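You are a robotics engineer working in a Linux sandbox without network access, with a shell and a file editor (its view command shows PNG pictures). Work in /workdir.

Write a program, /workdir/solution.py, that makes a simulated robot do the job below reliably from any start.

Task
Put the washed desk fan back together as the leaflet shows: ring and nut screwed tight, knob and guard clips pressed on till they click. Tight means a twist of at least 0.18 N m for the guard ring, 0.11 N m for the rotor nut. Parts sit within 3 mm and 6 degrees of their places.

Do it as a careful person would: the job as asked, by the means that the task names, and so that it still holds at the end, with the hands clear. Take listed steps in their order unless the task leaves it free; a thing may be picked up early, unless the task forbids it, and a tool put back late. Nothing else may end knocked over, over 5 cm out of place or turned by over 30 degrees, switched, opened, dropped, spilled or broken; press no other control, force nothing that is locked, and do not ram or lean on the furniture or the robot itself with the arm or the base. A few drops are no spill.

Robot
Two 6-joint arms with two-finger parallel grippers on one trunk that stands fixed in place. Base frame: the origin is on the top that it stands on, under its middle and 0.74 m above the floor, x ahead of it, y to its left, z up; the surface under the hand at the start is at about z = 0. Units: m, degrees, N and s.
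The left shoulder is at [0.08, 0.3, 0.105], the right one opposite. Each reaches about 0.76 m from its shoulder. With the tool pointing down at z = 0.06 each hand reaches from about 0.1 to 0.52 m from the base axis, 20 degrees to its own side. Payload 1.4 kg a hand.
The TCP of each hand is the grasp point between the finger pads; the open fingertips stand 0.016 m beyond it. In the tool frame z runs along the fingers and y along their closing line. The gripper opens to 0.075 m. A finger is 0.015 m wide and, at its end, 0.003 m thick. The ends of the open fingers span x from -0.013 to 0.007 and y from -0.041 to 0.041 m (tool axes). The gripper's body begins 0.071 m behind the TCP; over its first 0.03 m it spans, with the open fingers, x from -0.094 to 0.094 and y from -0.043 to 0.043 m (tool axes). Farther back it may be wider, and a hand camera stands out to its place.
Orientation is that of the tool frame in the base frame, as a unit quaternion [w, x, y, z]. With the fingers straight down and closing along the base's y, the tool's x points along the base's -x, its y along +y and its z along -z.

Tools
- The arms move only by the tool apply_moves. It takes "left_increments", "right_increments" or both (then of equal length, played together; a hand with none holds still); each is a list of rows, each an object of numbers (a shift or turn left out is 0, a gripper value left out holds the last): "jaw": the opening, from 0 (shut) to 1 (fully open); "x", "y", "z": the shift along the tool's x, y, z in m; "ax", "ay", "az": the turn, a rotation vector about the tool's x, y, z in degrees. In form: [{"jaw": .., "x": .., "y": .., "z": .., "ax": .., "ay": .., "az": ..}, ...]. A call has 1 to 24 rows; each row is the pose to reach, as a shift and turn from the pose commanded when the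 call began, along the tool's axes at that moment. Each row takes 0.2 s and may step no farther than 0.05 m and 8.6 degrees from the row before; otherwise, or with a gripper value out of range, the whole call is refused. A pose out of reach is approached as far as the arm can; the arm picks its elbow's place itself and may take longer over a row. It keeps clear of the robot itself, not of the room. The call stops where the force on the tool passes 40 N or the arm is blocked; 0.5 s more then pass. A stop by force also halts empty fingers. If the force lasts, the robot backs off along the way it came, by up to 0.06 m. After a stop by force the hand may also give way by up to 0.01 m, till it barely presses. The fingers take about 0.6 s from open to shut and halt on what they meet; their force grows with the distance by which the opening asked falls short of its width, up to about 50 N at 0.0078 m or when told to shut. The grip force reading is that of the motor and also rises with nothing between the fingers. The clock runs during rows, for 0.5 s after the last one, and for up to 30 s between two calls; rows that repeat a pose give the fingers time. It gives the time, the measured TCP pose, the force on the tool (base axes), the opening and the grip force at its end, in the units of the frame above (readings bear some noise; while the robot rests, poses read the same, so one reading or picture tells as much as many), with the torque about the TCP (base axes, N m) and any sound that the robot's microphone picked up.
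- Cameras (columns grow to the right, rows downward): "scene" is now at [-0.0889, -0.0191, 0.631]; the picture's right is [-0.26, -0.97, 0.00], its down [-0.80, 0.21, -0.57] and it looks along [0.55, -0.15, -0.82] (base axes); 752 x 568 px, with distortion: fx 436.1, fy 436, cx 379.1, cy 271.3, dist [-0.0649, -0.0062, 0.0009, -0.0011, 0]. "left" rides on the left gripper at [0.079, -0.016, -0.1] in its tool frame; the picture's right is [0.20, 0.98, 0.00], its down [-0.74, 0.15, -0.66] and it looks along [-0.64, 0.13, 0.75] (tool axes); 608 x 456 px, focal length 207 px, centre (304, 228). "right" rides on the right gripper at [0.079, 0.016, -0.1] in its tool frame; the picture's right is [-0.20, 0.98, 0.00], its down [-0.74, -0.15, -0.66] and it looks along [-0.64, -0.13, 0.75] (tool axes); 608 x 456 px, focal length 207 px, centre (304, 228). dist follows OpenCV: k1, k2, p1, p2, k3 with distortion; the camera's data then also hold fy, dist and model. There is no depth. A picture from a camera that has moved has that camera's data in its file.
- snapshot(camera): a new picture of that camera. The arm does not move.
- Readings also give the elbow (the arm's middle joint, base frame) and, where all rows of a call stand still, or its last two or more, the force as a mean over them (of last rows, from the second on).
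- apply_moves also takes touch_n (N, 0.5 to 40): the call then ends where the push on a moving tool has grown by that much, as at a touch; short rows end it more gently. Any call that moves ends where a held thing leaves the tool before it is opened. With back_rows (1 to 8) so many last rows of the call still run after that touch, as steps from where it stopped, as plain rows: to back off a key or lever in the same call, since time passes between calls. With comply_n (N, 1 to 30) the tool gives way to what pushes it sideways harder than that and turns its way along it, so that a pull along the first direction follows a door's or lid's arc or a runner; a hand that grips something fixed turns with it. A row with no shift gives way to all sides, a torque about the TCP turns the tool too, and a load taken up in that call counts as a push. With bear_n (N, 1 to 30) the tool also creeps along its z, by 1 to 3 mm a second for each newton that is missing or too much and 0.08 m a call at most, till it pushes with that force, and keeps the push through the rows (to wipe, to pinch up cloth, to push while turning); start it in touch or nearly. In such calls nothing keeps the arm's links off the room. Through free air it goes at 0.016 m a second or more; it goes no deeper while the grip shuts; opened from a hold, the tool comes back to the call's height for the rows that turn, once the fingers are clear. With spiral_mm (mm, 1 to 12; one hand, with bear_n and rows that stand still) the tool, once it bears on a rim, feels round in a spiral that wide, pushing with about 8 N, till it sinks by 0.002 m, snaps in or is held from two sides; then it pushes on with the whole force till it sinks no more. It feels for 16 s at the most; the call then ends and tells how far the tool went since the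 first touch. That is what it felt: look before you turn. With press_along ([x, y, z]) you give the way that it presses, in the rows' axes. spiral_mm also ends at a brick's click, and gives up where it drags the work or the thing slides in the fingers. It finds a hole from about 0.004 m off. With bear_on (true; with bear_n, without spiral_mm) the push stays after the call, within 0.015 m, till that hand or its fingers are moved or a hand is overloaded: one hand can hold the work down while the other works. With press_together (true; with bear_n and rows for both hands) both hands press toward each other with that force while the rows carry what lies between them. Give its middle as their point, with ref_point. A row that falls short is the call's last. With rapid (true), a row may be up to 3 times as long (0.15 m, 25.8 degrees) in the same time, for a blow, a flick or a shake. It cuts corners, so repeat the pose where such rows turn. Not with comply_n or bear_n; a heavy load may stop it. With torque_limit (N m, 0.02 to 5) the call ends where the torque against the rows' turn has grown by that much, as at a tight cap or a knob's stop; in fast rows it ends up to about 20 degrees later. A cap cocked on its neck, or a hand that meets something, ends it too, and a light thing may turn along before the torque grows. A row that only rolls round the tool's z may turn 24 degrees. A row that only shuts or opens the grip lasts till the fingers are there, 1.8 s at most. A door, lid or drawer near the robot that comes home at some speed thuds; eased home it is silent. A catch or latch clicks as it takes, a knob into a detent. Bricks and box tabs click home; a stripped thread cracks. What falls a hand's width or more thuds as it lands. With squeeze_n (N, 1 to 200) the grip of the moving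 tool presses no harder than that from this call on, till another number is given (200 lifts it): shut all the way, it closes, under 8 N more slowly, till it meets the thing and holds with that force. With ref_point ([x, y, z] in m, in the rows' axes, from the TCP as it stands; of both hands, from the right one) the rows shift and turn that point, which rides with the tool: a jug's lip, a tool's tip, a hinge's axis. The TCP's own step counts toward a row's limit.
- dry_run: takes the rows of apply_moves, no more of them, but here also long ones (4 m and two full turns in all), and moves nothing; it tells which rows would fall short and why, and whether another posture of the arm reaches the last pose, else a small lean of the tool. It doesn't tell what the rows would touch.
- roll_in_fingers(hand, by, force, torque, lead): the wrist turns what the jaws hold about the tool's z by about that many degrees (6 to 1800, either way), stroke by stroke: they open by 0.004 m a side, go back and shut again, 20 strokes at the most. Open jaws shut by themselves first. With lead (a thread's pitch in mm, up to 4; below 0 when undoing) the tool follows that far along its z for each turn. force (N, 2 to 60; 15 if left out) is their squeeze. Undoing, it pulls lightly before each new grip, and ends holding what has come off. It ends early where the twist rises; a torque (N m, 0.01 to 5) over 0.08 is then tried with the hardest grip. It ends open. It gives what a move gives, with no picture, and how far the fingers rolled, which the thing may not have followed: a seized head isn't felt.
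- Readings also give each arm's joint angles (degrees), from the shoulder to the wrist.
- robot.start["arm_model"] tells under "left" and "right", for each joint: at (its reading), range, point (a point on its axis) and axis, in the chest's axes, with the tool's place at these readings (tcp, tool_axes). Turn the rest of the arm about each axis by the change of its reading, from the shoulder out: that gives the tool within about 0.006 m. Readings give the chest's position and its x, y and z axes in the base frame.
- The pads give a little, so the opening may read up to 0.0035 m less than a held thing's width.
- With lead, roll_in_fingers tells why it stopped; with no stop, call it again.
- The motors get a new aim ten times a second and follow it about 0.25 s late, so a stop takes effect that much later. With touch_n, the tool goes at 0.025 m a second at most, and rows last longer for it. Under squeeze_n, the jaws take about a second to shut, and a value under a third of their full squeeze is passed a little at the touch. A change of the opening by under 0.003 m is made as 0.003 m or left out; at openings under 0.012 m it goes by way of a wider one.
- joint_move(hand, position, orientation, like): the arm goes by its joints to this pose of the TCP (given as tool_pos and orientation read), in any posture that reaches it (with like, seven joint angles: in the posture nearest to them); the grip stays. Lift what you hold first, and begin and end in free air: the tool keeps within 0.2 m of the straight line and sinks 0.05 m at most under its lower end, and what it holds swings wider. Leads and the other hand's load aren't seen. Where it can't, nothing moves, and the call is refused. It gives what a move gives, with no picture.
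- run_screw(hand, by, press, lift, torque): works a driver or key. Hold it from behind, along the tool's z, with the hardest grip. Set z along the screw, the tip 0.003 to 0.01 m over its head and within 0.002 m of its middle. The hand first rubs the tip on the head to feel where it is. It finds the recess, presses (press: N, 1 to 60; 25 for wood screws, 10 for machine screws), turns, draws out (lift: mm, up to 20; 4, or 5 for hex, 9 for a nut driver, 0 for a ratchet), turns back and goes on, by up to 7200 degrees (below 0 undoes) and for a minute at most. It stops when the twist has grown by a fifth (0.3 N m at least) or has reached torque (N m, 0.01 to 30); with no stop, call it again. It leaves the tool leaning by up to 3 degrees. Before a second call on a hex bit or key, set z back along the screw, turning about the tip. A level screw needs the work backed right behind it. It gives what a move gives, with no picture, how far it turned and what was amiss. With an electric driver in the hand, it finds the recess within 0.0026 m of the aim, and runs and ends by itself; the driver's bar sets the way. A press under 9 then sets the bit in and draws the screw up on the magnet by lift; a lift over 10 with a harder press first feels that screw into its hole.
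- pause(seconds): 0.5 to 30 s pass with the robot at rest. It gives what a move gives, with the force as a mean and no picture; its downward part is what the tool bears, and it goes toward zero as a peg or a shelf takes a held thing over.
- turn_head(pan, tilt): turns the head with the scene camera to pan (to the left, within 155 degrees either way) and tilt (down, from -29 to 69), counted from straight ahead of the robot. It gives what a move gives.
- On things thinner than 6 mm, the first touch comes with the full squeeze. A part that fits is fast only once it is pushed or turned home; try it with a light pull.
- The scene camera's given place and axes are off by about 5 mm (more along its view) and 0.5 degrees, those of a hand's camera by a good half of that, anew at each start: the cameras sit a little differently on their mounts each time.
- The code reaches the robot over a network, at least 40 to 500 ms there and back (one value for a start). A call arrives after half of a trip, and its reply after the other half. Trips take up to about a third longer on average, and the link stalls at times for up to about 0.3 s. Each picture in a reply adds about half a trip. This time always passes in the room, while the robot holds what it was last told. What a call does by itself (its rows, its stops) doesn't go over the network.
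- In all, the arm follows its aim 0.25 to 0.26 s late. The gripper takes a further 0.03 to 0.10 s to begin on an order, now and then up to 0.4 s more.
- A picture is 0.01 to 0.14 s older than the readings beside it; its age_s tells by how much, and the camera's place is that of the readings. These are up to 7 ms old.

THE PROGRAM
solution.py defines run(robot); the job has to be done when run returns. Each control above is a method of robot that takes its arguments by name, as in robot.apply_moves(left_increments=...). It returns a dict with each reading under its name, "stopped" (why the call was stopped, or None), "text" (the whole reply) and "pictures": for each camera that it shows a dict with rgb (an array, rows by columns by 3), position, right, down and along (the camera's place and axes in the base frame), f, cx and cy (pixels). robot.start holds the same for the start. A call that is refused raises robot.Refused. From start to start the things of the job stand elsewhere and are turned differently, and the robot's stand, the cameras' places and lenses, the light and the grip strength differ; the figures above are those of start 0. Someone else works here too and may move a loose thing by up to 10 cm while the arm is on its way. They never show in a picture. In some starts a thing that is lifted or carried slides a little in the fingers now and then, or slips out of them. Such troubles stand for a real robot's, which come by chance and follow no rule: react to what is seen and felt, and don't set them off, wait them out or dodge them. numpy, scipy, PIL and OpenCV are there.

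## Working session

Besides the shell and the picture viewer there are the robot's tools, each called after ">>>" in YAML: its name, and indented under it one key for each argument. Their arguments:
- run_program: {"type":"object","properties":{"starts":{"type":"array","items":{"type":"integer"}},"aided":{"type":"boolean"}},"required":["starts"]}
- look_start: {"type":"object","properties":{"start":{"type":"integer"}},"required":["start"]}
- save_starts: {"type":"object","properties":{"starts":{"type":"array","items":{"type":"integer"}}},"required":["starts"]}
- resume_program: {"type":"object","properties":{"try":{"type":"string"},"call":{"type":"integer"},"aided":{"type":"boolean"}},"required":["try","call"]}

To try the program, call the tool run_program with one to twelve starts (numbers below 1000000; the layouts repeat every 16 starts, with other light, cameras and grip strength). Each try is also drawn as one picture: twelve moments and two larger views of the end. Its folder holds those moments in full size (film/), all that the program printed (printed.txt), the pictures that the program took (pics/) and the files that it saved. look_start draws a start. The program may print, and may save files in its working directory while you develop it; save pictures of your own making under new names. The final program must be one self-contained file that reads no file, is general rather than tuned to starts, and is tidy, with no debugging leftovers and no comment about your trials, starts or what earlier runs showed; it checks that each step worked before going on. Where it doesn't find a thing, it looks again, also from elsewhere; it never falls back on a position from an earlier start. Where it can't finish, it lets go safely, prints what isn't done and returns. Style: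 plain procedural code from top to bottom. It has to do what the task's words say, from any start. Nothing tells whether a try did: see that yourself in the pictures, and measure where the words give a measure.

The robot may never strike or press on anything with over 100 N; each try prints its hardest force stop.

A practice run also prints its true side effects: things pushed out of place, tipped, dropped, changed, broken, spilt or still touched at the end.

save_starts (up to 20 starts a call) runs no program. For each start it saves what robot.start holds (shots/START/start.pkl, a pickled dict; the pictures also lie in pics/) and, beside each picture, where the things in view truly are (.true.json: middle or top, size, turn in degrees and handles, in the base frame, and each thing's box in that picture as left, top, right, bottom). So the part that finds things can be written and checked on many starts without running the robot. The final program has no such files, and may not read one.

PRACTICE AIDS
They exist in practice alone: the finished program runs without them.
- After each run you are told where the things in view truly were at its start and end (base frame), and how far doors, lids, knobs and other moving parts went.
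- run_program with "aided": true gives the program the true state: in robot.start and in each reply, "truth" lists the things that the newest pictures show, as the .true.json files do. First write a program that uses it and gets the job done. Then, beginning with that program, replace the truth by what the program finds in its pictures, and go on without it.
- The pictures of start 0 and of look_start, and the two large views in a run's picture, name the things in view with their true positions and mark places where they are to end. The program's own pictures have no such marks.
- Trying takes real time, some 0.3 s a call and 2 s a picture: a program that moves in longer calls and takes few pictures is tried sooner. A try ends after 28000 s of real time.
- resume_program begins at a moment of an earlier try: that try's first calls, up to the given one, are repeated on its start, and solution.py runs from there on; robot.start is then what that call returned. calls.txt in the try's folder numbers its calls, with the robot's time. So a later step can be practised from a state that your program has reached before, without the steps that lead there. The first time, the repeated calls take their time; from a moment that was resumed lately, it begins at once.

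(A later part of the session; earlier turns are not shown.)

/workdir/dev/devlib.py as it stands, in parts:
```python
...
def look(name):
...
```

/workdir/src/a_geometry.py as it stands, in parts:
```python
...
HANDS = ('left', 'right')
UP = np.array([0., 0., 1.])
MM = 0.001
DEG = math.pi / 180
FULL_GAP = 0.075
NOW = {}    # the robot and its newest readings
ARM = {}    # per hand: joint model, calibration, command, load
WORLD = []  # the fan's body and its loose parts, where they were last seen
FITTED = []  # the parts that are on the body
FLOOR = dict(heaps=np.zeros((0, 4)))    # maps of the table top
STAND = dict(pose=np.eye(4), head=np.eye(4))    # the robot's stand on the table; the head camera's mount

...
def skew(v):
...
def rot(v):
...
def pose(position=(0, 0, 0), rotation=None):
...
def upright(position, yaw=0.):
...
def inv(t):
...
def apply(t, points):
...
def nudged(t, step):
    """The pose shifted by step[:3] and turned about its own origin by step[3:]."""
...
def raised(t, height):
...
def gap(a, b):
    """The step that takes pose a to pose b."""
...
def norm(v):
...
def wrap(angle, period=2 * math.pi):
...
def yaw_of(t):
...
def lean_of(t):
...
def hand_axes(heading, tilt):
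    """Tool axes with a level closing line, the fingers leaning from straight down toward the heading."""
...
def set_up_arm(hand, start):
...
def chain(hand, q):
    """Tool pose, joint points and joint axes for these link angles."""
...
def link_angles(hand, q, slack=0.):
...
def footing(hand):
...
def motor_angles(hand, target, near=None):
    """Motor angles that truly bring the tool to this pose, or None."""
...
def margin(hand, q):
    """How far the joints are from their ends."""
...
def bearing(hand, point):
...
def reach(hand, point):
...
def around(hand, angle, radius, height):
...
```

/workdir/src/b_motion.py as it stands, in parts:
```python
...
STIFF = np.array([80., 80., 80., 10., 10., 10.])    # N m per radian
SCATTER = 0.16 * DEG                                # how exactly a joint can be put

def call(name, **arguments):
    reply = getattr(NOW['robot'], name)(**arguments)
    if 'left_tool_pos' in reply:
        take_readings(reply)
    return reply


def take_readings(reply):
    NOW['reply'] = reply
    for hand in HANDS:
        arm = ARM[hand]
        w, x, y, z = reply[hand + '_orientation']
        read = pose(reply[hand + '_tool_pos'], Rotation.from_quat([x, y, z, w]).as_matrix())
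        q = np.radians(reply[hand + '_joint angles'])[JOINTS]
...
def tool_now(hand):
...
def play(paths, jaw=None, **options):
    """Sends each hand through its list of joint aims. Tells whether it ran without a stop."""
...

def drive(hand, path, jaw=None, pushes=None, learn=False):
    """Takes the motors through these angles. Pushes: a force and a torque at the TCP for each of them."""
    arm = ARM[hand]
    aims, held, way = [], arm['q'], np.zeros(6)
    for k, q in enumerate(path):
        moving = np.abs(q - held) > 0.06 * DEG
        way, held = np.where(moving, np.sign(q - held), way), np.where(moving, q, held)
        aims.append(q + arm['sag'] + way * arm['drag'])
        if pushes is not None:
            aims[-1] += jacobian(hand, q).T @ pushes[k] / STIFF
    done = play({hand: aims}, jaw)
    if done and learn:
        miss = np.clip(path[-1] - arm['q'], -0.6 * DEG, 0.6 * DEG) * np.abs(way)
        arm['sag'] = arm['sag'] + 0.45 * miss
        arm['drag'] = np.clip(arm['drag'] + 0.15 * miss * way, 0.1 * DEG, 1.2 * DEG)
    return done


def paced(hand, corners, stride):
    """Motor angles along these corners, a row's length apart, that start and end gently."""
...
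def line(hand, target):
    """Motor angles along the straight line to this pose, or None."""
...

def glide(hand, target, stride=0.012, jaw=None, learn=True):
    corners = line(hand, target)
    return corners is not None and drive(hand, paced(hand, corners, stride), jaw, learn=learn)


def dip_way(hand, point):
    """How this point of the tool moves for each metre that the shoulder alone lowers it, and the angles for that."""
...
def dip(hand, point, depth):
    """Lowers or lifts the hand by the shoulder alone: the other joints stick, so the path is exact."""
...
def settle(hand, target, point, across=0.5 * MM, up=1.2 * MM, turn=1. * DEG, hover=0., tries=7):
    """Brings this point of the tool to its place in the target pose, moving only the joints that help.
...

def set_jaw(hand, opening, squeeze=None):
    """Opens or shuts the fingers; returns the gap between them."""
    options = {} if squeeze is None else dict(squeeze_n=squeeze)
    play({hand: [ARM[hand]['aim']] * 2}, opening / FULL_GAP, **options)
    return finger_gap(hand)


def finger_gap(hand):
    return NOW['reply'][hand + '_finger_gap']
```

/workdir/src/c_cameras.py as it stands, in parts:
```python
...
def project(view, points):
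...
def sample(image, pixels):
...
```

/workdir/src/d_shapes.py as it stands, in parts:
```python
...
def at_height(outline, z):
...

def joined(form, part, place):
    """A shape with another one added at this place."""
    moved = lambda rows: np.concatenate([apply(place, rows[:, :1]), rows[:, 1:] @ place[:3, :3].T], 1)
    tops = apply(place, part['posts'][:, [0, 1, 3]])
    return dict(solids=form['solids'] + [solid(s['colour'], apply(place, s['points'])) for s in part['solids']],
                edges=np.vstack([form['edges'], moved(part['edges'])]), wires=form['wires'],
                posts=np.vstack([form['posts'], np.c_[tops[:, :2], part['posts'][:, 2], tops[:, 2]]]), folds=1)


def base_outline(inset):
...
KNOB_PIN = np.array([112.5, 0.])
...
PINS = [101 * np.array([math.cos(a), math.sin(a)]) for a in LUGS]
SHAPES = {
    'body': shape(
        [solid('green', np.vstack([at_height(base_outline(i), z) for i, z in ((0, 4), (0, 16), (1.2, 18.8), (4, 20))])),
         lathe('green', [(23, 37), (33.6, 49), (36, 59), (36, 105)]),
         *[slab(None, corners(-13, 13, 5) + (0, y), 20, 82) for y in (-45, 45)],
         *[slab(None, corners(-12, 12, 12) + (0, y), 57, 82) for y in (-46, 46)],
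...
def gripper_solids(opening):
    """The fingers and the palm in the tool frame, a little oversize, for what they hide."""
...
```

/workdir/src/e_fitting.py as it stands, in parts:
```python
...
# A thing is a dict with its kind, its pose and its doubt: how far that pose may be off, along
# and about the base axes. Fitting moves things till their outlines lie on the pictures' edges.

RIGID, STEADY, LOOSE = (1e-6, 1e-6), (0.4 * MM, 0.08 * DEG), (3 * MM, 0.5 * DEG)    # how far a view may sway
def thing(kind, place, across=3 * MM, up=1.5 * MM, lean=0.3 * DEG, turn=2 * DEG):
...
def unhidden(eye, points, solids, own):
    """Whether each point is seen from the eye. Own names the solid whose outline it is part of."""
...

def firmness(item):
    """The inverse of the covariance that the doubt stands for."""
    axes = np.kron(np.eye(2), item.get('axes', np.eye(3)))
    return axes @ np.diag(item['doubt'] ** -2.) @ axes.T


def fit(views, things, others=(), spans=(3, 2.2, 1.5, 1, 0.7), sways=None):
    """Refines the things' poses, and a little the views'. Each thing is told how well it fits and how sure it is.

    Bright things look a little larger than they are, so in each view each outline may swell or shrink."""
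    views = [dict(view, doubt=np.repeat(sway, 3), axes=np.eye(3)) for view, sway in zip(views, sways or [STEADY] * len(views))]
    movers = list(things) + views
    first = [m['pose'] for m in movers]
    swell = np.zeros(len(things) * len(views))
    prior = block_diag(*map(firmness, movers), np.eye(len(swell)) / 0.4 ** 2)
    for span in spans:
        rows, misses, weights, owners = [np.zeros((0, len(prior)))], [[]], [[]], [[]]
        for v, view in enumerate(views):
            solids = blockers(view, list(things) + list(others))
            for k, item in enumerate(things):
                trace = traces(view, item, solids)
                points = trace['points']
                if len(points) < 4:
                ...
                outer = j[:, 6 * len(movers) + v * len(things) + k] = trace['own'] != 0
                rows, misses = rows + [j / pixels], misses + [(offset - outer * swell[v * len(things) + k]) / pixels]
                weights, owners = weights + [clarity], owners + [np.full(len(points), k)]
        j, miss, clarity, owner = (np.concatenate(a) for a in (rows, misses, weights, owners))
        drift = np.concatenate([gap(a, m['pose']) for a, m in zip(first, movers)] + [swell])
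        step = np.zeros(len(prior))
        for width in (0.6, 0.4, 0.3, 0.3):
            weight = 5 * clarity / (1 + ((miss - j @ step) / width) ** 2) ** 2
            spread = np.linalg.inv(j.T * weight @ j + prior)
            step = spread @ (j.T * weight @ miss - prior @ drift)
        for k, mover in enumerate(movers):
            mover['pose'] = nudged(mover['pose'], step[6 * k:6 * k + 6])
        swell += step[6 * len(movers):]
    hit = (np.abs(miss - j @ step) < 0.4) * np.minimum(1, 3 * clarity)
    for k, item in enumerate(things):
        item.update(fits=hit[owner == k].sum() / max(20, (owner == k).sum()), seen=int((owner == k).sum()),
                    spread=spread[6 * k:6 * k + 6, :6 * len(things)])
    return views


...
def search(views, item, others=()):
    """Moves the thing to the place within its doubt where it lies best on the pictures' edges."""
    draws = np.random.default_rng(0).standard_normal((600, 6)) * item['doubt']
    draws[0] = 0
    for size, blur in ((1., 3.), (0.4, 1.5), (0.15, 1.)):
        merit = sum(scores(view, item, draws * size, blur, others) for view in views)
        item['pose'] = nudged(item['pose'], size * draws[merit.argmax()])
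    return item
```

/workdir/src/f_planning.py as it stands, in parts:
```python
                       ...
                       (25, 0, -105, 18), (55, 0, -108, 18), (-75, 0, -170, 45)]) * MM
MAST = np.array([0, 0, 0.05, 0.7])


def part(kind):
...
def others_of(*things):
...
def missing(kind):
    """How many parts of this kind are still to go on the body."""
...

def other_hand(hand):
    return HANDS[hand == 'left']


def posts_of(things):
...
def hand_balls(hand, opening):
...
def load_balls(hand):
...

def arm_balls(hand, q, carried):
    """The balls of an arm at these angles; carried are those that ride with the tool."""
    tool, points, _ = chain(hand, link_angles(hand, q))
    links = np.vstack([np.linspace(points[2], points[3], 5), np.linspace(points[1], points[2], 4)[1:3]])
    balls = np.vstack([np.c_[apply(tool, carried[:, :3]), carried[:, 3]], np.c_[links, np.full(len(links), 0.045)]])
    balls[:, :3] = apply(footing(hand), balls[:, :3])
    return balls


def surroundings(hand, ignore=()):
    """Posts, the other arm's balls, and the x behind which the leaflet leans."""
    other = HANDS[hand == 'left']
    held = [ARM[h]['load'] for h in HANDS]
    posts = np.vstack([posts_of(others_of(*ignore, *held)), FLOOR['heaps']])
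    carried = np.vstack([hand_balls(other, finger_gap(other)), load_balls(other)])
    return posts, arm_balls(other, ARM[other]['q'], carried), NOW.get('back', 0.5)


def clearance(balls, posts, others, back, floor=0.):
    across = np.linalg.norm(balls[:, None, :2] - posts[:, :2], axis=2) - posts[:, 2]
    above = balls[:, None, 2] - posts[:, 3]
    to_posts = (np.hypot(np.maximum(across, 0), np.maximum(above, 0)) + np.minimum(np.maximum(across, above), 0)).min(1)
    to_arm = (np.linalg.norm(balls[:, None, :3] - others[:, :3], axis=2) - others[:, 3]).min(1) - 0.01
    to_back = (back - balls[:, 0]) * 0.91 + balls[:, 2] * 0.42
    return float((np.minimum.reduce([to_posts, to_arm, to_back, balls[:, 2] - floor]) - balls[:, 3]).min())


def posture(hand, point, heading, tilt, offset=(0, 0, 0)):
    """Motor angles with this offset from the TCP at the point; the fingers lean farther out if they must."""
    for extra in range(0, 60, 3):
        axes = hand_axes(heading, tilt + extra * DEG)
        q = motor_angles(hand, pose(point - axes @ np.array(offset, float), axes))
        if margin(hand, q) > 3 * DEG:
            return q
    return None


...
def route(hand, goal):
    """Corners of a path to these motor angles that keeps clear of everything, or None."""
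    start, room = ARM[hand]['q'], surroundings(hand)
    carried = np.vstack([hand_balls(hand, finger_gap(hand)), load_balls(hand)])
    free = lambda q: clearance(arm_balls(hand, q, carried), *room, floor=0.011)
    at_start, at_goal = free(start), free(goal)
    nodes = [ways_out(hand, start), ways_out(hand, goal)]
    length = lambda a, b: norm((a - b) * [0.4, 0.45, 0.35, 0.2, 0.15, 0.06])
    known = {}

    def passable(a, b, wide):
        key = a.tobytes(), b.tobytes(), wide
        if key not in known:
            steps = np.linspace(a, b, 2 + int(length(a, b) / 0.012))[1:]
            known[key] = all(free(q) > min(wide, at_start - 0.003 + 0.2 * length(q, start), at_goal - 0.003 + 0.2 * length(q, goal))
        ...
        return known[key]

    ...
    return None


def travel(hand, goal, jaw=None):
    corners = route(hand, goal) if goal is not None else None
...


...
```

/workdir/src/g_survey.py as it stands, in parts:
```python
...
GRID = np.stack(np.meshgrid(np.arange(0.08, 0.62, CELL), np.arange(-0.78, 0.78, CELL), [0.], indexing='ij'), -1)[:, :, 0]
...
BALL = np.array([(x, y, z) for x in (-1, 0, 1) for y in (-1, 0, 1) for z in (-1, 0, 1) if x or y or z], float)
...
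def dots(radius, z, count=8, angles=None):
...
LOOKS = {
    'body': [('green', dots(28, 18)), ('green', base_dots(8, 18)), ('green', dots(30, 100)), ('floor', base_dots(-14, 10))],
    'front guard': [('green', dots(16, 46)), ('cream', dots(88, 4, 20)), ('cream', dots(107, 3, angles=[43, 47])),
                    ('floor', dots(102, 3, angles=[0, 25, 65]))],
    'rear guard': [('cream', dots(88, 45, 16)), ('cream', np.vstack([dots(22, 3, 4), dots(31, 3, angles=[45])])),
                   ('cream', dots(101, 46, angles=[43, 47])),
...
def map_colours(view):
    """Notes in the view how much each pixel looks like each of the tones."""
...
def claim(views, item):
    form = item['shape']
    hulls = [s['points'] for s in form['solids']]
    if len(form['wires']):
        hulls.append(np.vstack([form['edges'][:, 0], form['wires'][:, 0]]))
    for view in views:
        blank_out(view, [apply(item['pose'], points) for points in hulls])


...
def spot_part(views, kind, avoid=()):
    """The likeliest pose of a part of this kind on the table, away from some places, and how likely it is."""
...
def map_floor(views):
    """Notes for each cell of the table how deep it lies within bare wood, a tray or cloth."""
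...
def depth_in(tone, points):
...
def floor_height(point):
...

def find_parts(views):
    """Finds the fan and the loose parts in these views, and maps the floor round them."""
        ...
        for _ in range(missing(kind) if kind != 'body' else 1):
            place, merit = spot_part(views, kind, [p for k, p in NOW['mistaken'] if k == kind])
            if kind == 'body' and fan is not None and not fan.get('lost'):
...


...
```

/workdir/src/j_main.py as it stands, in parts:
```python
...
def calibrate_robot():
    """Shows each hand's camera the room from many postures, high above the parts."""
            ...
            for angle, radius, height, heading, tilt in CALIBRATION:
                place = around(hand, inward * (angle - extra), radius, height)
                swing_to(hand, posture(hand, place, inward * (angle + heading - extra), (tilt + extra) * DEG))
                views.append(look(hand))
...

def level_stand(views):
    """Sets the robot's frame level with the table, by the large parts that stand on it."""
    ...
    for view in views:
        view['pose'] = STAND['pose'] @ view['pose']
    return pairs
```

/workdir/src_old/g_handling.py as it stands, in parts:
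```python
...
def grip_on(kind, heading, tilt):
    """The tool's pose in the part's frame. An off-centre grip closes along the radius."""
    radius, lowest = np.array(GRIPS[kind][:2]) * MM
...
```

View /workdir/v/a.png

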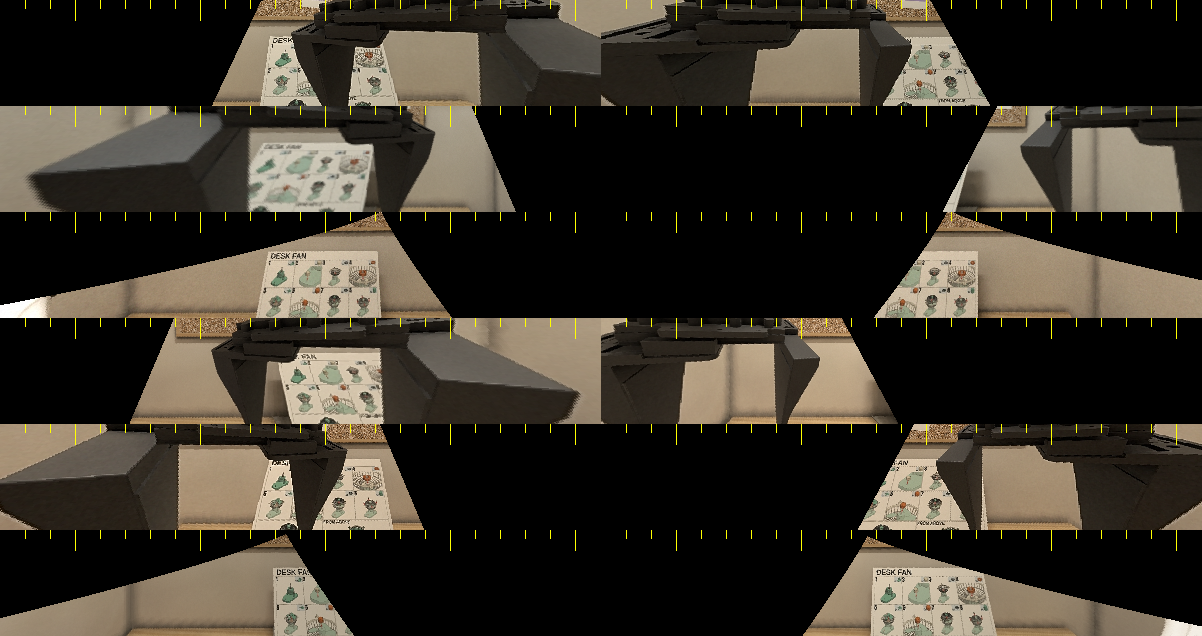

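```bash
cd /workdir; python - <<'E'
import re
def sub(p,a,b,n=1):
    s=open(p).read(); assert a in s,(p,a); open(p,'w').write(s.replace(a,b) if n==0 else s.replace(a,b,n))
A='/workdir/src/a_geometry.py'; B='/workdir/src/b_motion.py'; D='/workdir/src/d_shapes.py'; E='/workdir/src/e_fitting.py'; G='/workdir/src/g_survey.py'
sub(A,"FLOOR = dict(heaps=np.zeros((0, 4)))    # maps of the table top\n","FLOOR = dict(heaps=np.zeros((0, 4)), back=0.5, side=dict(left=0.49, right=0.49))    # the table, and the room to move in\n")
sub(B,"SCATTER = 0.16 * DEG                                # how exactly a joint can be put\n\ndef call(name, **arguments):\n    reply = getattr(NOW['robot'], name)(**arguments)\n    if 'left_tool_pos' in reply:\n        take_readings(reply)\n",
"SCATTER = 0.16 * DEG                                # how exactly a joint can be put\n\n\ndef need(condition, trouble):\n    if not condition:\n        raise RuntimeError(trouble)\n\n\ndef call(name, **arguments):\n    reply = getattr(NOW['robot'], name)(**arguments)\n    if 'left_tool_pos' in reply:\n        take_readings(reply)\n    NOW['heard'] += reply['text'].partition('heard:')[2].partition('\\n')[0]\n")
sub(A,"NOW = {}    # the robot and its newest readings","NOW = {}    # the robot, its newest readings and what it has heard")
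sub(B,"def drive(hand, path, jaw=None, pushes=None, learn=False):","def drive(hand, path, pushes=None, learn=False, **options):")
sub(B,"done = play({hand: aims}, jaw)","done = play({hand: aims}, **options)")
sub(B,"def glide(hand, target, stride=0.012, jaw=None, learn=True):","def glide(hand, target, stride=0.012, learn=True):")
sub(B,"paced(hand, corners, stride), jaw, learn=learn)","paced(hand, corners, stride), learn=learn)")
s=open(B).read(); a=s.index("def set_jaw"); b=s.index("def finger_gap")
open(B,'w').write(s[:a]+'''def set_jaw(hand, opening):
    """Opens or shuts the fingers; returns the gap between them."""
    play({hand: [ARM[hand]['aim']] * 2}, opening / FULL_GAP)
    return finger_gap(hand)


'''+s[b:])
sub(D,'''def joined(form, part, place):
    """A shape with another one added at this place."""''','''def plain(form, within=0.):
    """The shape as a mere obstacle, but for what lies within this distance of its axis."""
    solids = [s if norm(s['centre'][:2]) < within else dict(s, colour=None) for s in form['solids']]
    return dict(form, solids=solids, edges=form['edges'][:None if within else 0])


def joined(form, part, place):
    """A shape with another one added at this place."""''')
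sub(E,'''def firmness(item):
    """The inverse of the covariance that the doubt stands for."""
    axes = np.kron(np.eye(2), item.get('axes', np.eye(3)))
    return axes @ np.diag(item['doubt'] ** -2.) @ axes.T
''','''def leeway(item):
    """The six steps that the doubt stands for, as columns."""
    frame = item.get('frame', pose(item['pose'][:3, 3]))
    lever = np.block([[np.eye(3), skew(frame[:3, 3] - item['pose'][:3, 3])], [np.zeros((3, 3)), np.eye(3)]])
    return lever @ np.kron(np.eye(2), frame[:3, :3]) * item['doubt']
''')
sub(E,"dict(view, doubt=np.repeat(sway, 3), axes=np.eye(3))","dict(view, doubt=np.repeat(sway, 3))")
sub(E,"block_diag(*map(firmness, movers), np.eye","block_diag(*[np.linalg.inv(s @ s.T) for s in map(leeway, movers)], np.eye")
sub(E,"standard_normal((600, 6)) * item['doubt']","standard_normal((600, 6)) @ leeway(item).T")
sub(E,"and about the base axes. Fitting moves things till their outlines lie on the pictures' edges.","and about the base axes or those of its frame. Fitting moves things till their outlines lie on\n# the pictures' edges.")
sub(E,'''        item.update(fits=hit[owner == k].sum() / max(20, (owner == k).sum()), seen=int((owner == k).sum()),
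                    spread=spread[6 * k:6 * k + 6, :6 * len(things)])
''','''        item.update(fits=hit[owner == k].sum() / max(20, (owner == k).sum()), seen=int((owner == k).sum()))
''')
sub(E,'''            spread = np.linalg.inv(j.T * weight @ j + prior)
            step = spread @ (j.T * weight @ miss - prior @ drift)
''','''            step = np.linalg.solve(j.T * weight @ j + prior, j.T * weight @ miss - prior @ drift)
''')
sub(E,"Each thing is told how well it fits and how sure it is.","Each thing is told how well it fits.")
sub(G,'''    hulls = [s['points'] for s in form['solids']]
    if len(form['wires']):
        hulls.append(np.vstack([form['edges'][:, 0], form['wires'][:, 0]]))
''','''    hulls = [s['points'] for s in form['solids']] + [np.vstack([form['edges'][:, 0], form['wires'][:, 0]])]
''')
s=open(G).read(); a=s.index("def find_parts")
open(G,'w').write(s[:a]+'''def find_parts(views, least):
    """Finds the loose parts in these views, and the body unless its place is sure; maps the floor round them."""
    for view in views:
        map_colours(view)
    found = []
    for kind in LOOKS:
        for _ in range(missing(kind)):
            if kind == 'body' and part('body') is not None and part('body')['fits'] > 0.3:
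                found.append(part('body'))
            else:
                place, merit = spot_part(views, kind, [p for k, p in NOW['mistaken'] if k == kind])
                if merit < (0.25 if SHAPES[kind]['folds'] else least):
                    break
                found.append(dict(thing(kind, place), fits=0., merit=merit))
                if kind == 'body':
                    found[-1]['shape'] = fan_shape()
            claim(views, found[-1])
    map_floor(views)
    for item in found[part('body') is not None:]:
        item['pose'][2, 3] = floor_height(item['pose'][:3, 3]) * (item['kind'] != 'body')
    WORLD[:] = found
    x, y, radius, _ = posts_of(found).T
    FLOOR['back'] = max(FLOOR['back'], min(0.56, (x + radius).max() + 0.015))
    for hand, sign in zip(HANDS, (1, -1)):
        FLOOR['side'][hand] = max(FLOOR['side'][hand], (sign * y + radius).max() + 0.13)


def look_round(angles, pans):
    """Views of the table from the hands, at these bearings outward, and from the head."""
    views = []
    for hand, sign in zip(HANDS, (DEG, -DEG)):
        for angle in angles:
            q = posture(hand, around(hand, angle * sign, 0.2, 0.24), angle * sign, 0.2)
            if roomy(hand, q) and travel(hand, q):
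                views.append(look(hand))
        park(hand)
    for pan in pans:
        call('turn_head', pan=pan, tilt=58)
        views.append(look('scene'))
    return views


def survey():
    """Finds all parts; where one is not plain to see, it looks from more places."""
    views = look_round((-20, 15, 45), (0,))
    find_parts(views, 0.6)
    if len(WORLD) + len(FITTED) < 11:
        find_parts(views + look_round((-45, 0, 30, 70), (35, -35)), 0.35)
''')
F='/workdir/src/f_planning.py'
s=open(F).read(); a=s.index("def arm_balls"); b=s.index("def posture")
s=s[:a]+'''def arm_balls(hand, q, carried):
    """The balls of an arm at these angles; carried are those that ride with the tool."""
    tool, points, _ = chain(hand, link_angles(hand, q))
    links = np.vstack([np.linspace(points[2], points[3], 5), (points[1] + 2 * points[2]) / 3])
    balls = np.vstack([np.c_[apply(tool, carried[:, :3]), carried[:, 3]], np.c_[links, np.full(len(links), 0.045)]])
    balls[:, :3] = apply(footing(hand), balls[:, :3])
    return balls


def surroundings(hand, ignore=()):
    """The posts, and the balls of the other arm and of both shoulders."""
    other = other_hand(hand)
    posts = np.vstack([posts_of(others_of(*ignore, *[ARM[h]['load'] for h in HANDS])), FLOOR['heaps']])
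    carried = np.vstack([hand_balls(other, finger_gap(other)), load_balls(other)])
    shoulders = [(*ARM[h]['point'][0, :2], z, radius) for h in HANDS for z, radius in ((0.04, 0.04), (0.105, 0.055))]
    return posts, np.vstack([arm_balls(other, ARM[other]['q'], carried), shoulders])


def clearance(balls, posts, others, floor=RIM):
    """The least room round these balls. The floor counts for the small ones; the large ones stay above the trays."""
    x, y, z, radius = balls.T
    across = np.linalg.norm(balls[:, None, :2] - posts[:, :2], axis=2) - posts[:, 2]
    above = z[:, None] - posts[:, 3]
    to_posts = (np.hypot(np.maximum(across, 0), np.maximum(above, 0)) + np.minimum(np.maximum(across, above), 0)).min(1)
    to_arm = (np.linalg.norm(balls[:, None, :3] - others[:, :3], axis=2) - others[:, 3]).min(1) - 0.01
    to_leaflet = (FLOOR['back'] - x) * 0.91 + np.minimum(z, 0.4) * 0.42
    to_sides = np.minimum(FLOOR['side']['left'] - y, FLOOR['side']['right'] + y)
    to_floor = z - np.where(radius > 7 * MM, RIM, floor)
    return float((np.minimum.reduce([to_posts, to_arm, to_leaflet, to_sides, to_floor]) - radius).min())


def roomy(hand, q, room=0.012):
    return q is not None and clearance(arm_balls(hand, q, hand_balls(hand, finger_gap(hand))), *surroundings(hand)) > room


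'''+s[b:]
s=s.replace("clearance(arm_balls(hand, q, carried), *room, floor=0.011)","clearance(arm_balls(hand, q, carried), *room)")
s=s.replace("MAST = np.array([0, 0, 0.05, 0.7])\n","MAST = np.array([0, 0, 0.05, 0.7])\nRIM = 0.011    # the height of the trays\n")
s=s.replace('''def other_hand(hand):''','''def fan_shape(without=None):
    """The body with the parts on it. The rear guard has some play, so once that is on, it alone tells the turn."""
    form = SHAPES['body'] if missing('rear guard') or without == 'rear guard' else plain(SHAPES['body'], 0.01)
    for item in FITTED:
        if item['kind'] != without:
            shown = {'knob': 0., 'rotor': 0.01}.get(item['kind'], 1.)
            form = joined(form, plain(item['shape'], shown), item['seat'])
    return form


def other_hand(hand):''')
a=s.index("def travel")
s=s[:a]+'''def travel(hand, goal):
    corners = route(hand, goal) if goal is not None else None
    return corners is not None and drive(hand, paced(hand, corners, 0.025 if ARM[hand]['load'] else 0.035), learn=True)


def parked(hand):
    """A posture out of the other arm's way, as far to the side as there is room."""
    for angle in np.radians((60, 45, 30, 15)) * (1 if hand == 'left' else -1):
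        q = posture(hand, around(hand, angle, 0.19, 0.26), angle, 0.5)
        balls = arm_balls(hand, q, hand_balls(hand, FULL_GAP))
        if (np.abs(balls[:, 1]) + balls[:, 3]).max() < FLOOR['side'][hand] - 0.02:
            break
    return q


def park(hand):
    return norm(parked(hand) - ARM[hand]['q']) < 4 * DEG or travel(hand, parked(hand))
'''
open(F,'w').write(s)
E
cat > src/h_handling.py <<'E'


# -------------------------------------------------------------- close looks

def height_of(item):
    return item['shape']['posts'][:, 3].max()


def middle_of(item):
    return apply(item['pose'], UP * height_of(item) / 2)


def close_views(hand, point, distance):
    """Up to three views of a point from near by, from different sides."""
    views, side = [], bearing(hand, point)
    for turns in ((-0.8, -1.2, -0.5), (0.8, 1.2, 0.5), (0.,)):
        choices = [posture(hand, point, side + turn, 0.3, (0.2 * distance + aside, 0, distance + farther))
                   for farther in (0, 0.04) for turn in turns for aside in (-0.012, 0.03)]
        if travel(hand, next((q for q in choices if roomy(hand, q)), None)):
            views.append(look(hand))
    return views


def resting_poses(item):
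    """How a small part may rest where it is: upright, on its head, or on its side in any direction."""
    half, radius = height_of(item) / 2, item['shape']['posts'][0, 2]
    x, y, _ = middle_of(item)
    turns = [(0, 0, half), (math.pi, 0, half)] + [(math.pi / 2, k * math.pi / 4, radius) for k in range(8)]
    return [upright((x, y, floor_height((x, y)) + z), yaw) @ pose(rotation=rot([0, lean, 0])) @ pose(-half * UP)
            for lean, yaw, z in turns]


def hole_below(views, item):
    """Above zero where the ends that are seen agree with a dark hole in the part's underside, below where not."""
    evidence = 0.
    for view in views:
        grey = view['rgb'].astype(np.float32).mean(2)
        for z, sign in ((0, -1), (height_of(item) / MM, 1)):
            sight = apply(inv(item['pose']), view['pose'][:3, 3])
            facing = sign * sight[2] / norm(sight)
            middle, face = (sample(grey, project(view, apply(item['pose'], dots(r, z, 12)))[None]) for r in (1.2, 5.2))
            if facing > 0.3:
                evidence += sign * facing * (np.percentile(middle, 25) / np.median(face) - 0.75)
    return evidence


def examine(hand, item):
    """Looks at a part from near by, to learn its exact pose and which way up it is."""
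    large = item['shape']['folds'] > 0
    views = close_views(hand, apply(item['pose'], UP * 0.7 * height_of(item)), 0.12 if large else 0.085)
    need(len(views) > 1, f"cannot look at the {item['kind']}")
    guesses = []
    for place in [item['pose']] if large else resting_poses(item):
        lean = 0.3 if item['kind'] == 'body' else 2.
        guess = dict(item, pose=place, doubt=np.array([5 * MM, 5 * MM, 2.5 * MM, lean * DEG, lean * DEG, (4 if large else 15) * DEG]))
        guess['frame'] = pose(middle_of(guess))
        fit(views, [search(views, guess, others_of(item))], others_of(item))
        evidence = 0. if large or item['kind'] == 'ring' else np.clip(hole_below(views, guess), -0.15, 0.15)
        guesses.append((guess['fits'] + evidence + 0.05 * (lean_of(place) < 0.5), -len(guesses), guess))
    best = max(guesses)[2]
    item.update(pose=best['pose'], fits=best['fits'], guesses=guesses, views=views)
    if item['fits'] < (0.3 if large else 0.45):
        NOW['mistaken'].append((item['kind'], item['pose'][:3, 3]))
        need(False, f"the {item['kind']} is not where it was seen")


def find_fan(views, sways=None):
    """Refines the fan's pose by these views; returns them, refined too."""
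    fan = part('body')
    fan['doubt'] = np.array([3 * MM, 3 * MM, 2 * MM, 0.3 * DEG, 0.3 * DEG, 3 * DEG])
    views = fit(views, [search(views, fan, others_of(fan))], others_of(fan), sways=sways)
    need(fan['fits'] > 0.25, 'the fan is not where it was')
    return views


def watch(hand, sights):
    """Brings this hand's camera to see these points, across the other camera's line of sight."""
    other, camera, point = other_hand(hand), ARM[hand]['camera'], sights.mean(0)
    solids = [(t['pose'], s) for t in others_of(ARM[other]['load']) for s in t['shape']['solids'] if s['radius'] > 0.02]
    solids += [(tool_now(other), s) for s in gripper_solids(finger_gap(other))]
    own = [(np.eye(4), s) for s in gripper_solids(finger_gap(hand))]
    (posts, worker), balls = surroundings(hand), hand_balls(hand, finger_gap(hand))
    room = posts, np.vstack([worker] + [worker - [0, 0, drop, 0] for drop in (0.03, 0.06)])
    first = math.atan2(*(point - apply(tool_now(other), ARM[other]['camera'][:3, 3]))[1::-1])
    draws = np.random.default_rng(0).uniform([-1.3, 0.1, 0.17, -0.8, 0.], [1.3, 0.9, 0.42, 0.8, 1.3], (2500, 5))
    draws[:, 0] += bearing(hand, point)
    costs = 4 * draws[:, 2] - np.abs(np.sin(draws[:, 0] - first)) + 0.7 * np.abs(draws[:, 1] - 0.35) + 0.15 * np.abs(draws[:, 3])
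    found = []
    for cost, (azimuth, elevation, distance, aside, tilt) in zip(np.sort(costs), draws[np.argsort(costs)]):
        eye = point - distance * rot(UP * azimuth) @ [math.cos(elevation), 0, -math.sin(elevation)]
        axes = hand_axes(azimuth + aside, tilt)
        tool = pose(eye - axes @ camera[:3, 3], axes)
        local = apply(inv(tool @ camera), point)
        if (np.any(np.abs(local[:2]) > local[2] * np.array([1., 0.75]))
                or not unhidden(camera[:3, 3], apply(inv(tool), point + 0.02 * BALL[::3]), own, np.zeros(9)).all()
                or clearance(np.c_[apply(tool, balls[:, :3]), balls[:, 3]], *room) < 0.025):
            continue
        q = motor_angles(hand, tool)
        if margin(hand, q) > 3 * DEG and clearance(arm_balls(hand, q, balls), *room) > 0.025:
            found.append((cost - 2 * unhidden(eye, sights, solids, np.zeros(len(sights))).mean(), len(found), q))
        if len(found) == 60:
            break
    return any(travel(hand, q) for _, _, q in sorted(found)[:5])


# ------------------------------------------------------------------- grips

PINCH = np.array([0, 0, 0.010])    # the middle of the fingertips' pads, in the tool frame
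GRIPS = {    # how far from the axis the part is taken, how low the fingertips go, its width there, the opening for it
    'body': (0, 110, 26, 50), 'knob': (0, 3.5, 26, 42), 'rear guard': (87.7, 35, 6, 24), 'ring': (0, 2.5, 43.4, 60),
    'rotor': (0, 21.5, 36, 52), 'nut': (0, 3.5, 28, 44), 'front guard': (0, 35.5, 44, 62), 'clip': (0, 3, 14.2, 28)}
HEADINGS = np.arange(0, 360, 10)


def opening_for(item):
    return GRIPS[item['kind']][3] * MM


def pinch_at(point, lowest, heading, tilt):
    """The tool's pose with the pads over this point and the fingertips' lower corners this high above it."""
    axes = hand_axes(heading, tilt)
    return pose(point + UP * (lowest + 6 * MM * (math.cos(tilt) + abs(math.sin(tilt)))) - axes @ PINCH, axes)


def grip_on(kind, heading, tilt):
    """The tool's pose in the part's frame. An off-centre grip closes along the radius."""
    radius, lowest = np.array(GRIPS[kind][:2]) * MM
    return pinch_at(radius * hand_axes(heading, tilt)[:, 1], lowest, heading, tilt)


def heading_of(tool):
    return math.atan2(-tool[0, 1], tool[1, 1])


def room_at(hand, item, place):
    """The surroundings for handling the part at this place, without what it stands on and what goes into it."""
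    posts, others = surroundings(hand, [item])
    within = np.linalg.norm(posts[:, :2] - place[:2, 3], axis=1) + posts[:, 2] < GRIPS[item['kind']][2] * MM / 2 + MM
    return posts[~within & (posts[:, 3] > place[2, 3] + 4.5 * MM)], others


def ease(hand, item, tool, lift, room):
    """How easily the hand works at this pose and above it: 1 at best; below zero, not at all."""
    aside = abs(wrap(heading_of(tool) - bearing(hand, tool[:3, 3])))
    low = motor_angles(hand, tool) if aside < 105 * DEG else None
    high = motor_angles(hand, raised(tool, lift), low) if margin(hand, low) > 2 * DEG else None
    if margin(hand, high) < 2 * DEG:
        return -1.
    free = min(clearance(arm_balls(hand, q, hand_balls(hand, opening_for(item))), *room, floor=-1.) for q in (low, high))
    return min(free / 0.012, margin(hand, low) / (10 * DEG), margin(hand, high) / (6 * DEG), 1.) * (1 - 0.07 * aside)


def choose(hand, item, goals, lift):
    """The easiest way to take the part to one of the goals: its merit, the grip, and the goal, turned as need be."""
    kind, period = item['kind'], 360 // (item['shape']['folds'] or len(HEADINGS))
    headings = HEADINGS[np.abs(wrap(HEADINGS, 90)) <= 20] if GRIPS[kind][0] else HEADINGS
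    rooms = [room_at(hand, item, place) for place in [item['pose'], *goals]]
    best = -1., None, None
    for tilt in sorted(range(0, 41, 4), key=lambda t: abs(t - 15)):
        if best[0] > 0.95 - 0.004 * abs(tilt - 15):
            break
        grips = [grip_on(kind, a * DEG, tilt * DEG) for a in headings]
        picks = np.array([ease(hand, item, item['pose'] @ g, 0.04, rooms[0]) for g in grips])
        for goal, room in zip(goals, rooms[1:]) if picks.max() > 0 else ():
            puts = np.array([ease(hand, item, goal @ g, lift, room) for g in grips])
            merits = np.where((headings[:, None] - headings) % period == 0,
                              0.8 * np.minimum(picks[:, None], puts) + 0.1 * (picks[:, None] + puts), -1.)
            i, k = np.unravel_index(merits.argmax(), merits.shape)
            merit = merits[i, k] * (1.1 - 0.4 * reach(hand, goal[:3, 3]) - 0.004 * abs(tilt - 15))
            if min(picks[i], puts[k]) > 0 and merit > best[0]:
                best = merit, grips[i], goal @ upright((0, 0, 0), (headings[k] - headings[i]) * DEG)
    return best


# ---------------------------------------------------------------- handling

def holds(hand, item):
    return abs(finger_gap(hand) - (GRIPS[item['kind']][2] - 1.4) * MM) < 2.8 * MM


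def carried(hand):
    """The part in this hand, with its pose brought up to date."""
    item = ARM[hand]['load']
    need(holds(hand, item), f"the {item['kind']} has left the fingers")
    item['pose'] = tool_now(hand) @ item['grip']
    return item


def rise(hand, height):
    for share in (1., 0.7, 0.4):
        if line(hand, raised(tool_now(hand), share * height)) is not None:
            return glide(hand, raised(tool_now(hand), share * height), learn=False)


def take(hand, item, grip):
    """Looks once more from just above the part, then shuts the fingers on it."""
    kind = item['kind']
    set_jaw(hand, opening_for(item))
    need(travel(hand, motor_angles(hand, raised(item['pose'] @ grip, 0.035))), f'no way to the {kind}')
    seen = item['fits']
    item['doubt'] = np.array([2 * MM, 2 * MM, 0.5 * MM, 0.3 * DEG, 0.3 * DEG, 1 * DEG])
    fit([look(hand)], [item], others_of(item))
    need(item['fits'] > 0.45 * seen, f'the {kind} has been moved')
    tool = item['pose'] @ grip
    need(glide(hand, raised(tool, 0.003)) and settle(hand, tool, PINCH, 0.8 * MM, 0.8 * MM, tries=5) is not None,
         f'no way down to the {kind}')
    set_jaw(hand, 0.)
    need(holds(hand, item), f'missed the {kind}')
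    item.update(home=item['pose'], grip=inv(tool_now(hand)) @ item['pose'])
    item['grip'][1, 3] -= apply(item['grip'] @ grip, PINCH)[1]
    ARM[hand]['load'] = item


def see_load(hand, views, fan=None, sways=(RIGID, LOOSE)):
    """Finds how the part sits in the fingers, searching more widely where it has slid. The fan is fitted along with it."""
    item, results = carried(hand), []
    hinged = GRIPS[item['kind']][0] > 0
    for wide in (1., 2.5):
        doubt = np.array([2 * MM * wide, 0.4 * MM, 2 * MM * wide, (3 if hinged else 0.5) * DEG, 2.5 * DEG * wide, (2 if hinged else 0.5) * DEG])
        things = [dict(item, frame=tool_now(hand) @ pose(PINCH), doubt=doubt)] + ([dict(fan)] if fan else [])
        rest = others_of(item, fan)
        if wide > 1 or hinged and not fan:
            search(views[:1], things[0], rest + things[1:])
        fit(views, things, rest, spans=(4, 3, 2.2, 1.5, 1, 0.7), sways=sways)
        results.append((things[0]['fits'] - 0.05 * wide, wide, things))
        if things[0]['fits'] > 0.55:
            break
    for old, new in zip((item, fan), max(results)[2]):
        old.update(pose=new['pose'], fits=new['fits'], seen=new['seen'])
    need(item['fits'] > 0.25, f"cannot make out the {item['kind']} in the fingers")
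    item['grip'] = inv(tool_now(hand)) @ item['pose']


def pick_up(hand, item, grip):
    take(hand, item, grip)
    need(rise(hand, 0.04), f"cannot lift the {item['kind']}")
    see_load(hand, [look(hand)])


def let_go(hand):
    item = carried(hand)
    drive(hand, [ARM[hand]['q']] * 2)
    set_jaw(hand, opening_for(item))
    ARM[hand]['load'] = None
    rise(hand, 0.06)


def lowest_point(hand, tool):
    """The height of the lowest point of the load or the fingertips."""
    item = ARM[hand]['load']
    points = np.vstack([apply(item['grip'], s['points']) for s in item['shape']['solids']] + [[(x, 0, 0.016) for x in (-0.007, 0.007)]])
    return apply(tool, points)[:, 2].min()


def put_down(hand, tool):
    """Sets the load on the table, with the tool straight above or below this pose."""
    item = carried(hand)
    tool = raised(tool, floor_height((tool @ item['grip'])[:3, 3]) - lowest_point(hand, tool))
    need(travel(hand, motor_angles(hand, raised(tool, 0.03))) and glide(hand, raised(tool, 0.005)), f"no way to put the {item['kind']} down")
    settle(hand, raised(tool, 0.003), PINCH, 2 * MM, 1 * MM, 2 * DEG, tries=3)
    dip(hand, PINCH, 0.003)
    let_go(hand)


def free_places(item):
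    """Points on wood or tray where there is room for the part and the fingers, the roomiest first."""
    points, radius = GRID[::7, ::7].reshape(-1, 3), np.linalg.norm(item['shape']['edges'][:, 0, :2], axis=1).max()
    posts = np.vstack([posts_of(others_of(item)), FLOOR['heaps']])
    room = (np.linalg.norm(points[:, None, :2] - posts[:, :2], axis=2) - posts[:, 2]).min(1) - radius
    flat = np.maximum(depth_in('wood', points), depth_in('tray', points)) - radius
    inner = (points[:, 0] > 0.15) & (points[:, 0] < FLOOR['back'] - 0.06) & (np.abs(points[:, 1]) < min(FLOOR['side'].values()) - 0.14)
    merit = np.minimum(room - 0.03, 2 * flat - 0.04) * inner
    return [p + UP * floor_height(p) for p in points[np.argsort(-merit)[:(merit > 0).sum()]]]


def turn_over(hand, item):
    """Tips a small part that lies on its side or head toward upright; where it lies awkwardly, lays it in line with the arm."""
    axis, floor = item['pose'][:3, 2], middle_of(item) * [1, 1, 0]
    floor[2] = min(apply(item['pose'], s['points'])[:, 2].min() for s in item['shape']['solids'])
    along = math.atan2(axis[1], axis[0])
    lying = axis[2] > -0.7
    tips = [(-26, 42), (-22, 42), (-18, 42)]
    if lying:
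        moves = [(along + math.pi, a, b) for a, b in tips] + [(along, b, a) for a, b in tips]
        moves += [(along + turn, tilt, min(tilt, 24)) for tilt in (10, 22, 34) for turn in (0, math.pi)]
    else:
        moves = [(bearing(hand, floor) + turn, a, b) for a, b in ((42, -26), (-26, 42)) for turn in (0, 0.6, -0.6, 1.2, -1.2)]
    places = [p for p in free_places(item) if 0.21 < reach(hand, p) < 0.28][:12]
    room = surroundings(hand, [item])
    for heading, first, second in moves:
        tool = pinch_at(floor, 2 * MM, heading, first * DEG)
        if ease(hand, item, tool, 0.04, room) > 0.25:
            for place in places:
                end = pinch_at(place, 3 * MM, bearing(hand, place), second * DEG)
                if ease(hand, item, end, 0.03, room) > 0.25:
                    pick_up(hand, item, inv(item['pose']) @ tool)
                    put_down(hand, end)
                    item['pose'] = upright(place)
                    return
    need(False, f"cannot turn the {item['kind']} over")


def hand_across(hand, item):
    """Moves a part to where both hands get at it easily."""
    places = sorted(free_places(item)[:60], key=lambda p: max(reach(h, p) for h in HANDS))
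    for place in places[:30:5]:
        merit, grip, goal = choose(hand, item, [upright(place)], 0.03)
        if merit > 0:
            pick_up(hand, item, grip)
            put_down(hand, goal @ inv(item['grip']))
            item['pose'] = goal
            return
    need(False, f"cannot get at the {item['kind']}")


def fetch(kind, goals, lift):
    """Picks up a part of this kind so that it can go to one of the goals. Returns the hand and that goal."""
    loose = [t for t in WORLD if t['kind'] == kind]
    need(loose, f'no {kind} is found')
    item = min(loose, key=lambda t: min(reach(h, t['pose'][:3, 3]) for h in HANDS) - 0.5 * t['merit'])
    for _ in range(6):
        near = min(HANDS, key=lambda h: reach(h, item['pose'][:3, 3]))
        need(park(other_hand(near)), 'the other arm is in the way')
        examine(near, item)
        if lean_of(item['pose']) > 0.5:
            turn_over(near, item)
            continue
        hand, (merit, grip, goal) = near, choose(near, item, goals, lift)
        if merit < 0.3 and park(near):
            hand, (merit, grip, goal) = max([(hand, (merit, grip, goal)), (other_hand(near), choose(other_hand(near), item, goals, lift))],
                                            key=lambda plan: plan[1][0])
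        if merit > 0.05:
            pick_up(hand, item, grip)
            return hand, goal
        hand_across(near, item)
    need(False, f'cannot get a good grip on the {kind}')
E
cat > src/i_assembly.py <<'E'


# ---------------------------------------------------------------- assembly

SEATS = {    # above the table: where the part ends, where it rests when just put on, the tops of what it passes over
    'knob': (22, 22, [32]), 'rear guard': (105, 105, [168, 121, 108.7]), 'ring': (109, 115, [168, 121]),
    'rotor': (126, 126, [168]), 'nut': (156, 164, [168]), 'front guard': (153, 153, [167]), 'clip': (157, 157, [167])}
THREADS = {'ring': (3 * MM, 0.18), 'nut': (1.25 * MM, 0.11)}    # the pitch, and the twist that counts as tight
TAPS = np.array([(-0.6, 0), (-2, 0), (1, 0), (-0.6, 1.6), (-0.6, -1.6), (-3.2, 0), (2.2, 0), (-0.6, 3), (-0.6, -3)]) * MM


def work_spot(fan):
    """A pose of the body on bare wood, clear of the loose parts and within easy reach of both hands."""
    posts = posts_of(others_of(fan))[1:]
    outline, best = at_height(base_outline(0)[::4], 0), (math.inf, fan['pose'])
    spots = [upright((x, y, 0), yaw_of(fan['pose']) + turn * DEG)
             for x in np.arange(0.22, 0.33, 0.01) for y in np.arange(-0.2, 0.2, 0.01) for turn in (0, -10, 10, -20, 20)]
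    for spot in [fan['pose']] + spots:
        base = apply(spot, outline)
        beside = (np.linalg.norm(base[:, None, :2] - posts[:, :2], axis=2) - posts[:, 2]).min(initial=1.)
        under = (np.linalg.norm(spot[:2, 3] - posts[:, :2], axis=1) - posts[:, 2]).min(initial=1.)
        cost = (max(reach(hand, spot[:3, 3]) for hand in HANDS) + 0.8 * max(0., 0.26 - spot[0, 3])
                + 20 * max(0., 0.014 - depth_in('wood', base).min()) + 5 * max(0., 0.035 - beside) + 1.5 * max(0., 0.16 - under)
                + 5 * max(0., 0.1 - np.linalg.norm(base[:, :2], axis=1).min())
                + 0.06 * abs(wrap(yaw_of(spot) - yaw_of(fan['pose']))) + 0.02 * (spot is not fan['pose']))
        best = min(best, (cost, spot), key=lambda pair: pair[0])
    return best[1]


def place_body():
    """Carries the body by its collar, just above the table, to where both hands reach all of the fan."""
    fan = part('body')
    need(fan is not None, 'the body is not found')
    hand = min(HANDS, key=lambda h: reach(h, fan['pose'][:3, 3]))
    examine(hand, fan)
    fan['pose'] = upright(fan['pose'][:3, 3] * [1, 1, 0], yaw_of(fan['pose']))
    spot = work_spot(fan)
    if spot is fan['pose']:
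        return
    merit, grip, _ = choose(hand, fan, [spot], 0.035)
    need(merit > 0, 'the body is out of reach')
    take(hand, fan, grip)
    weight = np.array([0, 0, 8., 0, 0, 0])
    for goal, stride in ((raised(tool_now(hand), 0.032), 0.008), (raised(spot @ grip, 0.032), 0.012), (raised(spot @ grip, -0.002), 0.005)):
        corners = line(hand, goal)
        need(corners is not None, 'no way for the body')
        path = paced(hand, corners, stride)
        shares = np.minimum(1, np.linspace(3, 0, len(path))) if stride == 0.005 else np.ones(len(path))
        need(drive(hand, path, [share * weight for share in shares]), 'the body met something')
        carried(hand)
    let_go(hand)
    fan['pose'] = upright(fan['pose'][:3, 3] * [1, 1, 0], yaw_of(fan['pose']))
    examine(hand, fan)


def seats_for(kind):
    """The free places for this kind of part, in the body's frame."""
    height = SEATS[kind][0] * MM
    turn = upright((0, 0, 0), sum(yaw_of(t['seat']) for t in FITTED if t['kind'] == 'rear guard'))
    if kind == 'clip':
        seats = [turn @ pose((*pin * MM, height)) for pin in PINS]
        return [s for s in seats if all(norm(s[:3, 3] - t['seat'][:3, 3]) > 0.02 for t in FITTED)]
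    return [pose((*KNOB_PIN * MM, height))] if kind == 'knob' else [turn @ pose(UP * height)]


def at_level(place, height):
    return raised(place, height - place[2, 3])


def measure(hand, eyes):
    """The held part's pose in the body's frame, as these cameras see it."""
    fan = part('body')
    fan['doubt'] = np.array([3 * MM, 3 * MM, 2 * MM, 0.3 * DEG, 0.3 * DEG, 1 * DEG])
    see_load(hand, [look(eye) for eye in eyes], fan)
    need(fan['fits'] > 0.25, 'the fan is not where it was')
    return inv(fan['pose']) @ ARM[hand]['load']['pose']


def tool_for(hand, place):
    """The tool's pose that has the held part at this place in the body's frame; a round part keeps its turn."""
    item, goal = carried(hand), part('body')['pose'] @ place
    step = gap(item['pose'], goal)
    if not item['shape']['folds']:
        step[3:] = np.cross(item['pose'][:3, 2], goal[:3, 2])
    return nudged(item['pose'], step) @ inv(item['grip'])


def line_up(hand, eyes, place, across):
    """Brings the held part, by sight, to where a dip of 5 mm takes it to this place in the body's frame."""
    item = ARM[hand]['load']
    turn = (0.6 if 'guard' in item['kind'] else 1.5) * DEG
    for count in range(5):
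        now, origin = measure(hand, eyes), item['grip'][:3, 3]
        above = now[2, 3] - place[2, 3]
        miss = (part('body')['pose'] @ now)[:3, 3] + above * dip_way(hand, origin)[0] - (part('body')['pose'] @ place)[:3, 3]
        tool = tool_for(hand, place)
        askew = norm(gap(tool_now(hand), tool)[3:])
        if 1.5 * MM < above < 8 * MM and norm(miss[:2]) < across * (1 + 0.3 * count) and askew < turn + 1.2 * DEG:
            break
        if above > 0.012 or norm(miss[:2]) > 0.008:
            need(glide(hand, raised(tool, 0.007)), f"cannot bring the {item['kind']} over its place")
        settle(hand, tool, origin, 0.6 * across, 2 * MM, turn, hover=0.005, tries=4)


def press(hand, first, last):
    """Pushes the held part down along its axis, with a force that goes from the first value to the last."""
    lever = carried(hand)['pose'][:3, 3] - tool_now(hand)[:3, 3]
    pushes = [force * np.concatenate([-UP, np.cross(lever, -UP)]) for force in (*np.linspace(first, last, 3)[1:], last)]
    return drive(hand, [ARM[hand]['q']] * 3, pushes)


def insert(hand, seat):
    """Takes the held part over its place and down, with the other hand's camera watching from the side."""
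    item, fan = carried(hand), part('body')
    kind = item['kind']
    rest, gates = SEATS[kind][1] * MM, np.array(SEATS[kind][2]) * MM
    over = fan['pose'] @ at_level(seat, gates[0] + 0.016)
    need(travel(hand, motor_angles(hand, over @ inv(item['grip']))), f'no way over the place of the {kind}')
    radius = min(GRIPS[kind][2] / 2, 14) if kind != 'front guard' else 90
    sights = apply(fan['pose'] @ at_level(seat, gates[-1]), np.vstack([dots(radius, 0, 4), dots(radius, 18, 6)]))
    eyes = [hand] + [other_hand(hand)] * watch(other_hand(hand), sights)
    for gate in gates[:-1]:
        line_up(hand, eyes, at_level(seat, gate), 2.5 * MM if gate == gates[0] else 1 * MM)
    for tap in TAPS:
        aside = rot(UP * (heading_of(tool_now(hand)) - yaw_of(fan['pose'])))[:, :2] @ (tap * (kind != 'rear guard' or 0.4))
        line_up(hand, eyes, pose(aside) @ at_level(seat, gates[-1]), 0.8 * MM)
        hover = ARM[hand]['q']
        dip(hand, item['grip'][:3, 3], carried(hand)['pose'][2, 3] - fan['pose'][2, 3] - gates[-1] + 0.008)
        now = measure(hand, eyes)
        if now[2, 3] > gates[-1] - 2 * MM and norm((now - seat)[:2, 3]) < 2 * MM:
            press(hand, 3, 8)
            now = measure(hand, eyes)
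        if now[2, 3] < gates[-1] - 2 * MM:
            break
        drive(hand, paced(hand, [ARM[hand]['q'], hover], 0.005))
    need(now[2, 3] < gates[-1] - 2 * MM, f'the {kind} does not go on')
    if now[2, 3] > rest + 2.5 * MM:
        glide(hand, tool_for(hand, at_level(seat, rest - 0.002)), 0.006, learn=False)
    return eyes


def press_home(hand):
    """Presses harder and harder till the part clicks."""
    force = 3
    while not any(sound in NOW['heard'] for sound in ('snap', 'click')):
        need(force < 34 and press(hand, force, force + 3), f"the {ARM[hand]['load']['kind']} does not click")
        force += 3
    press(hand, force, 0)


def inspect(views, item, height):
    """Checks that a part sits level at this height on the fan, and notes how it is turned."""
    fan = part('body')
    item['pose'] = fan['pose'] @ at_level(item['seat'], height)
    views = find_fan(views, [RIGID, LOOSE])
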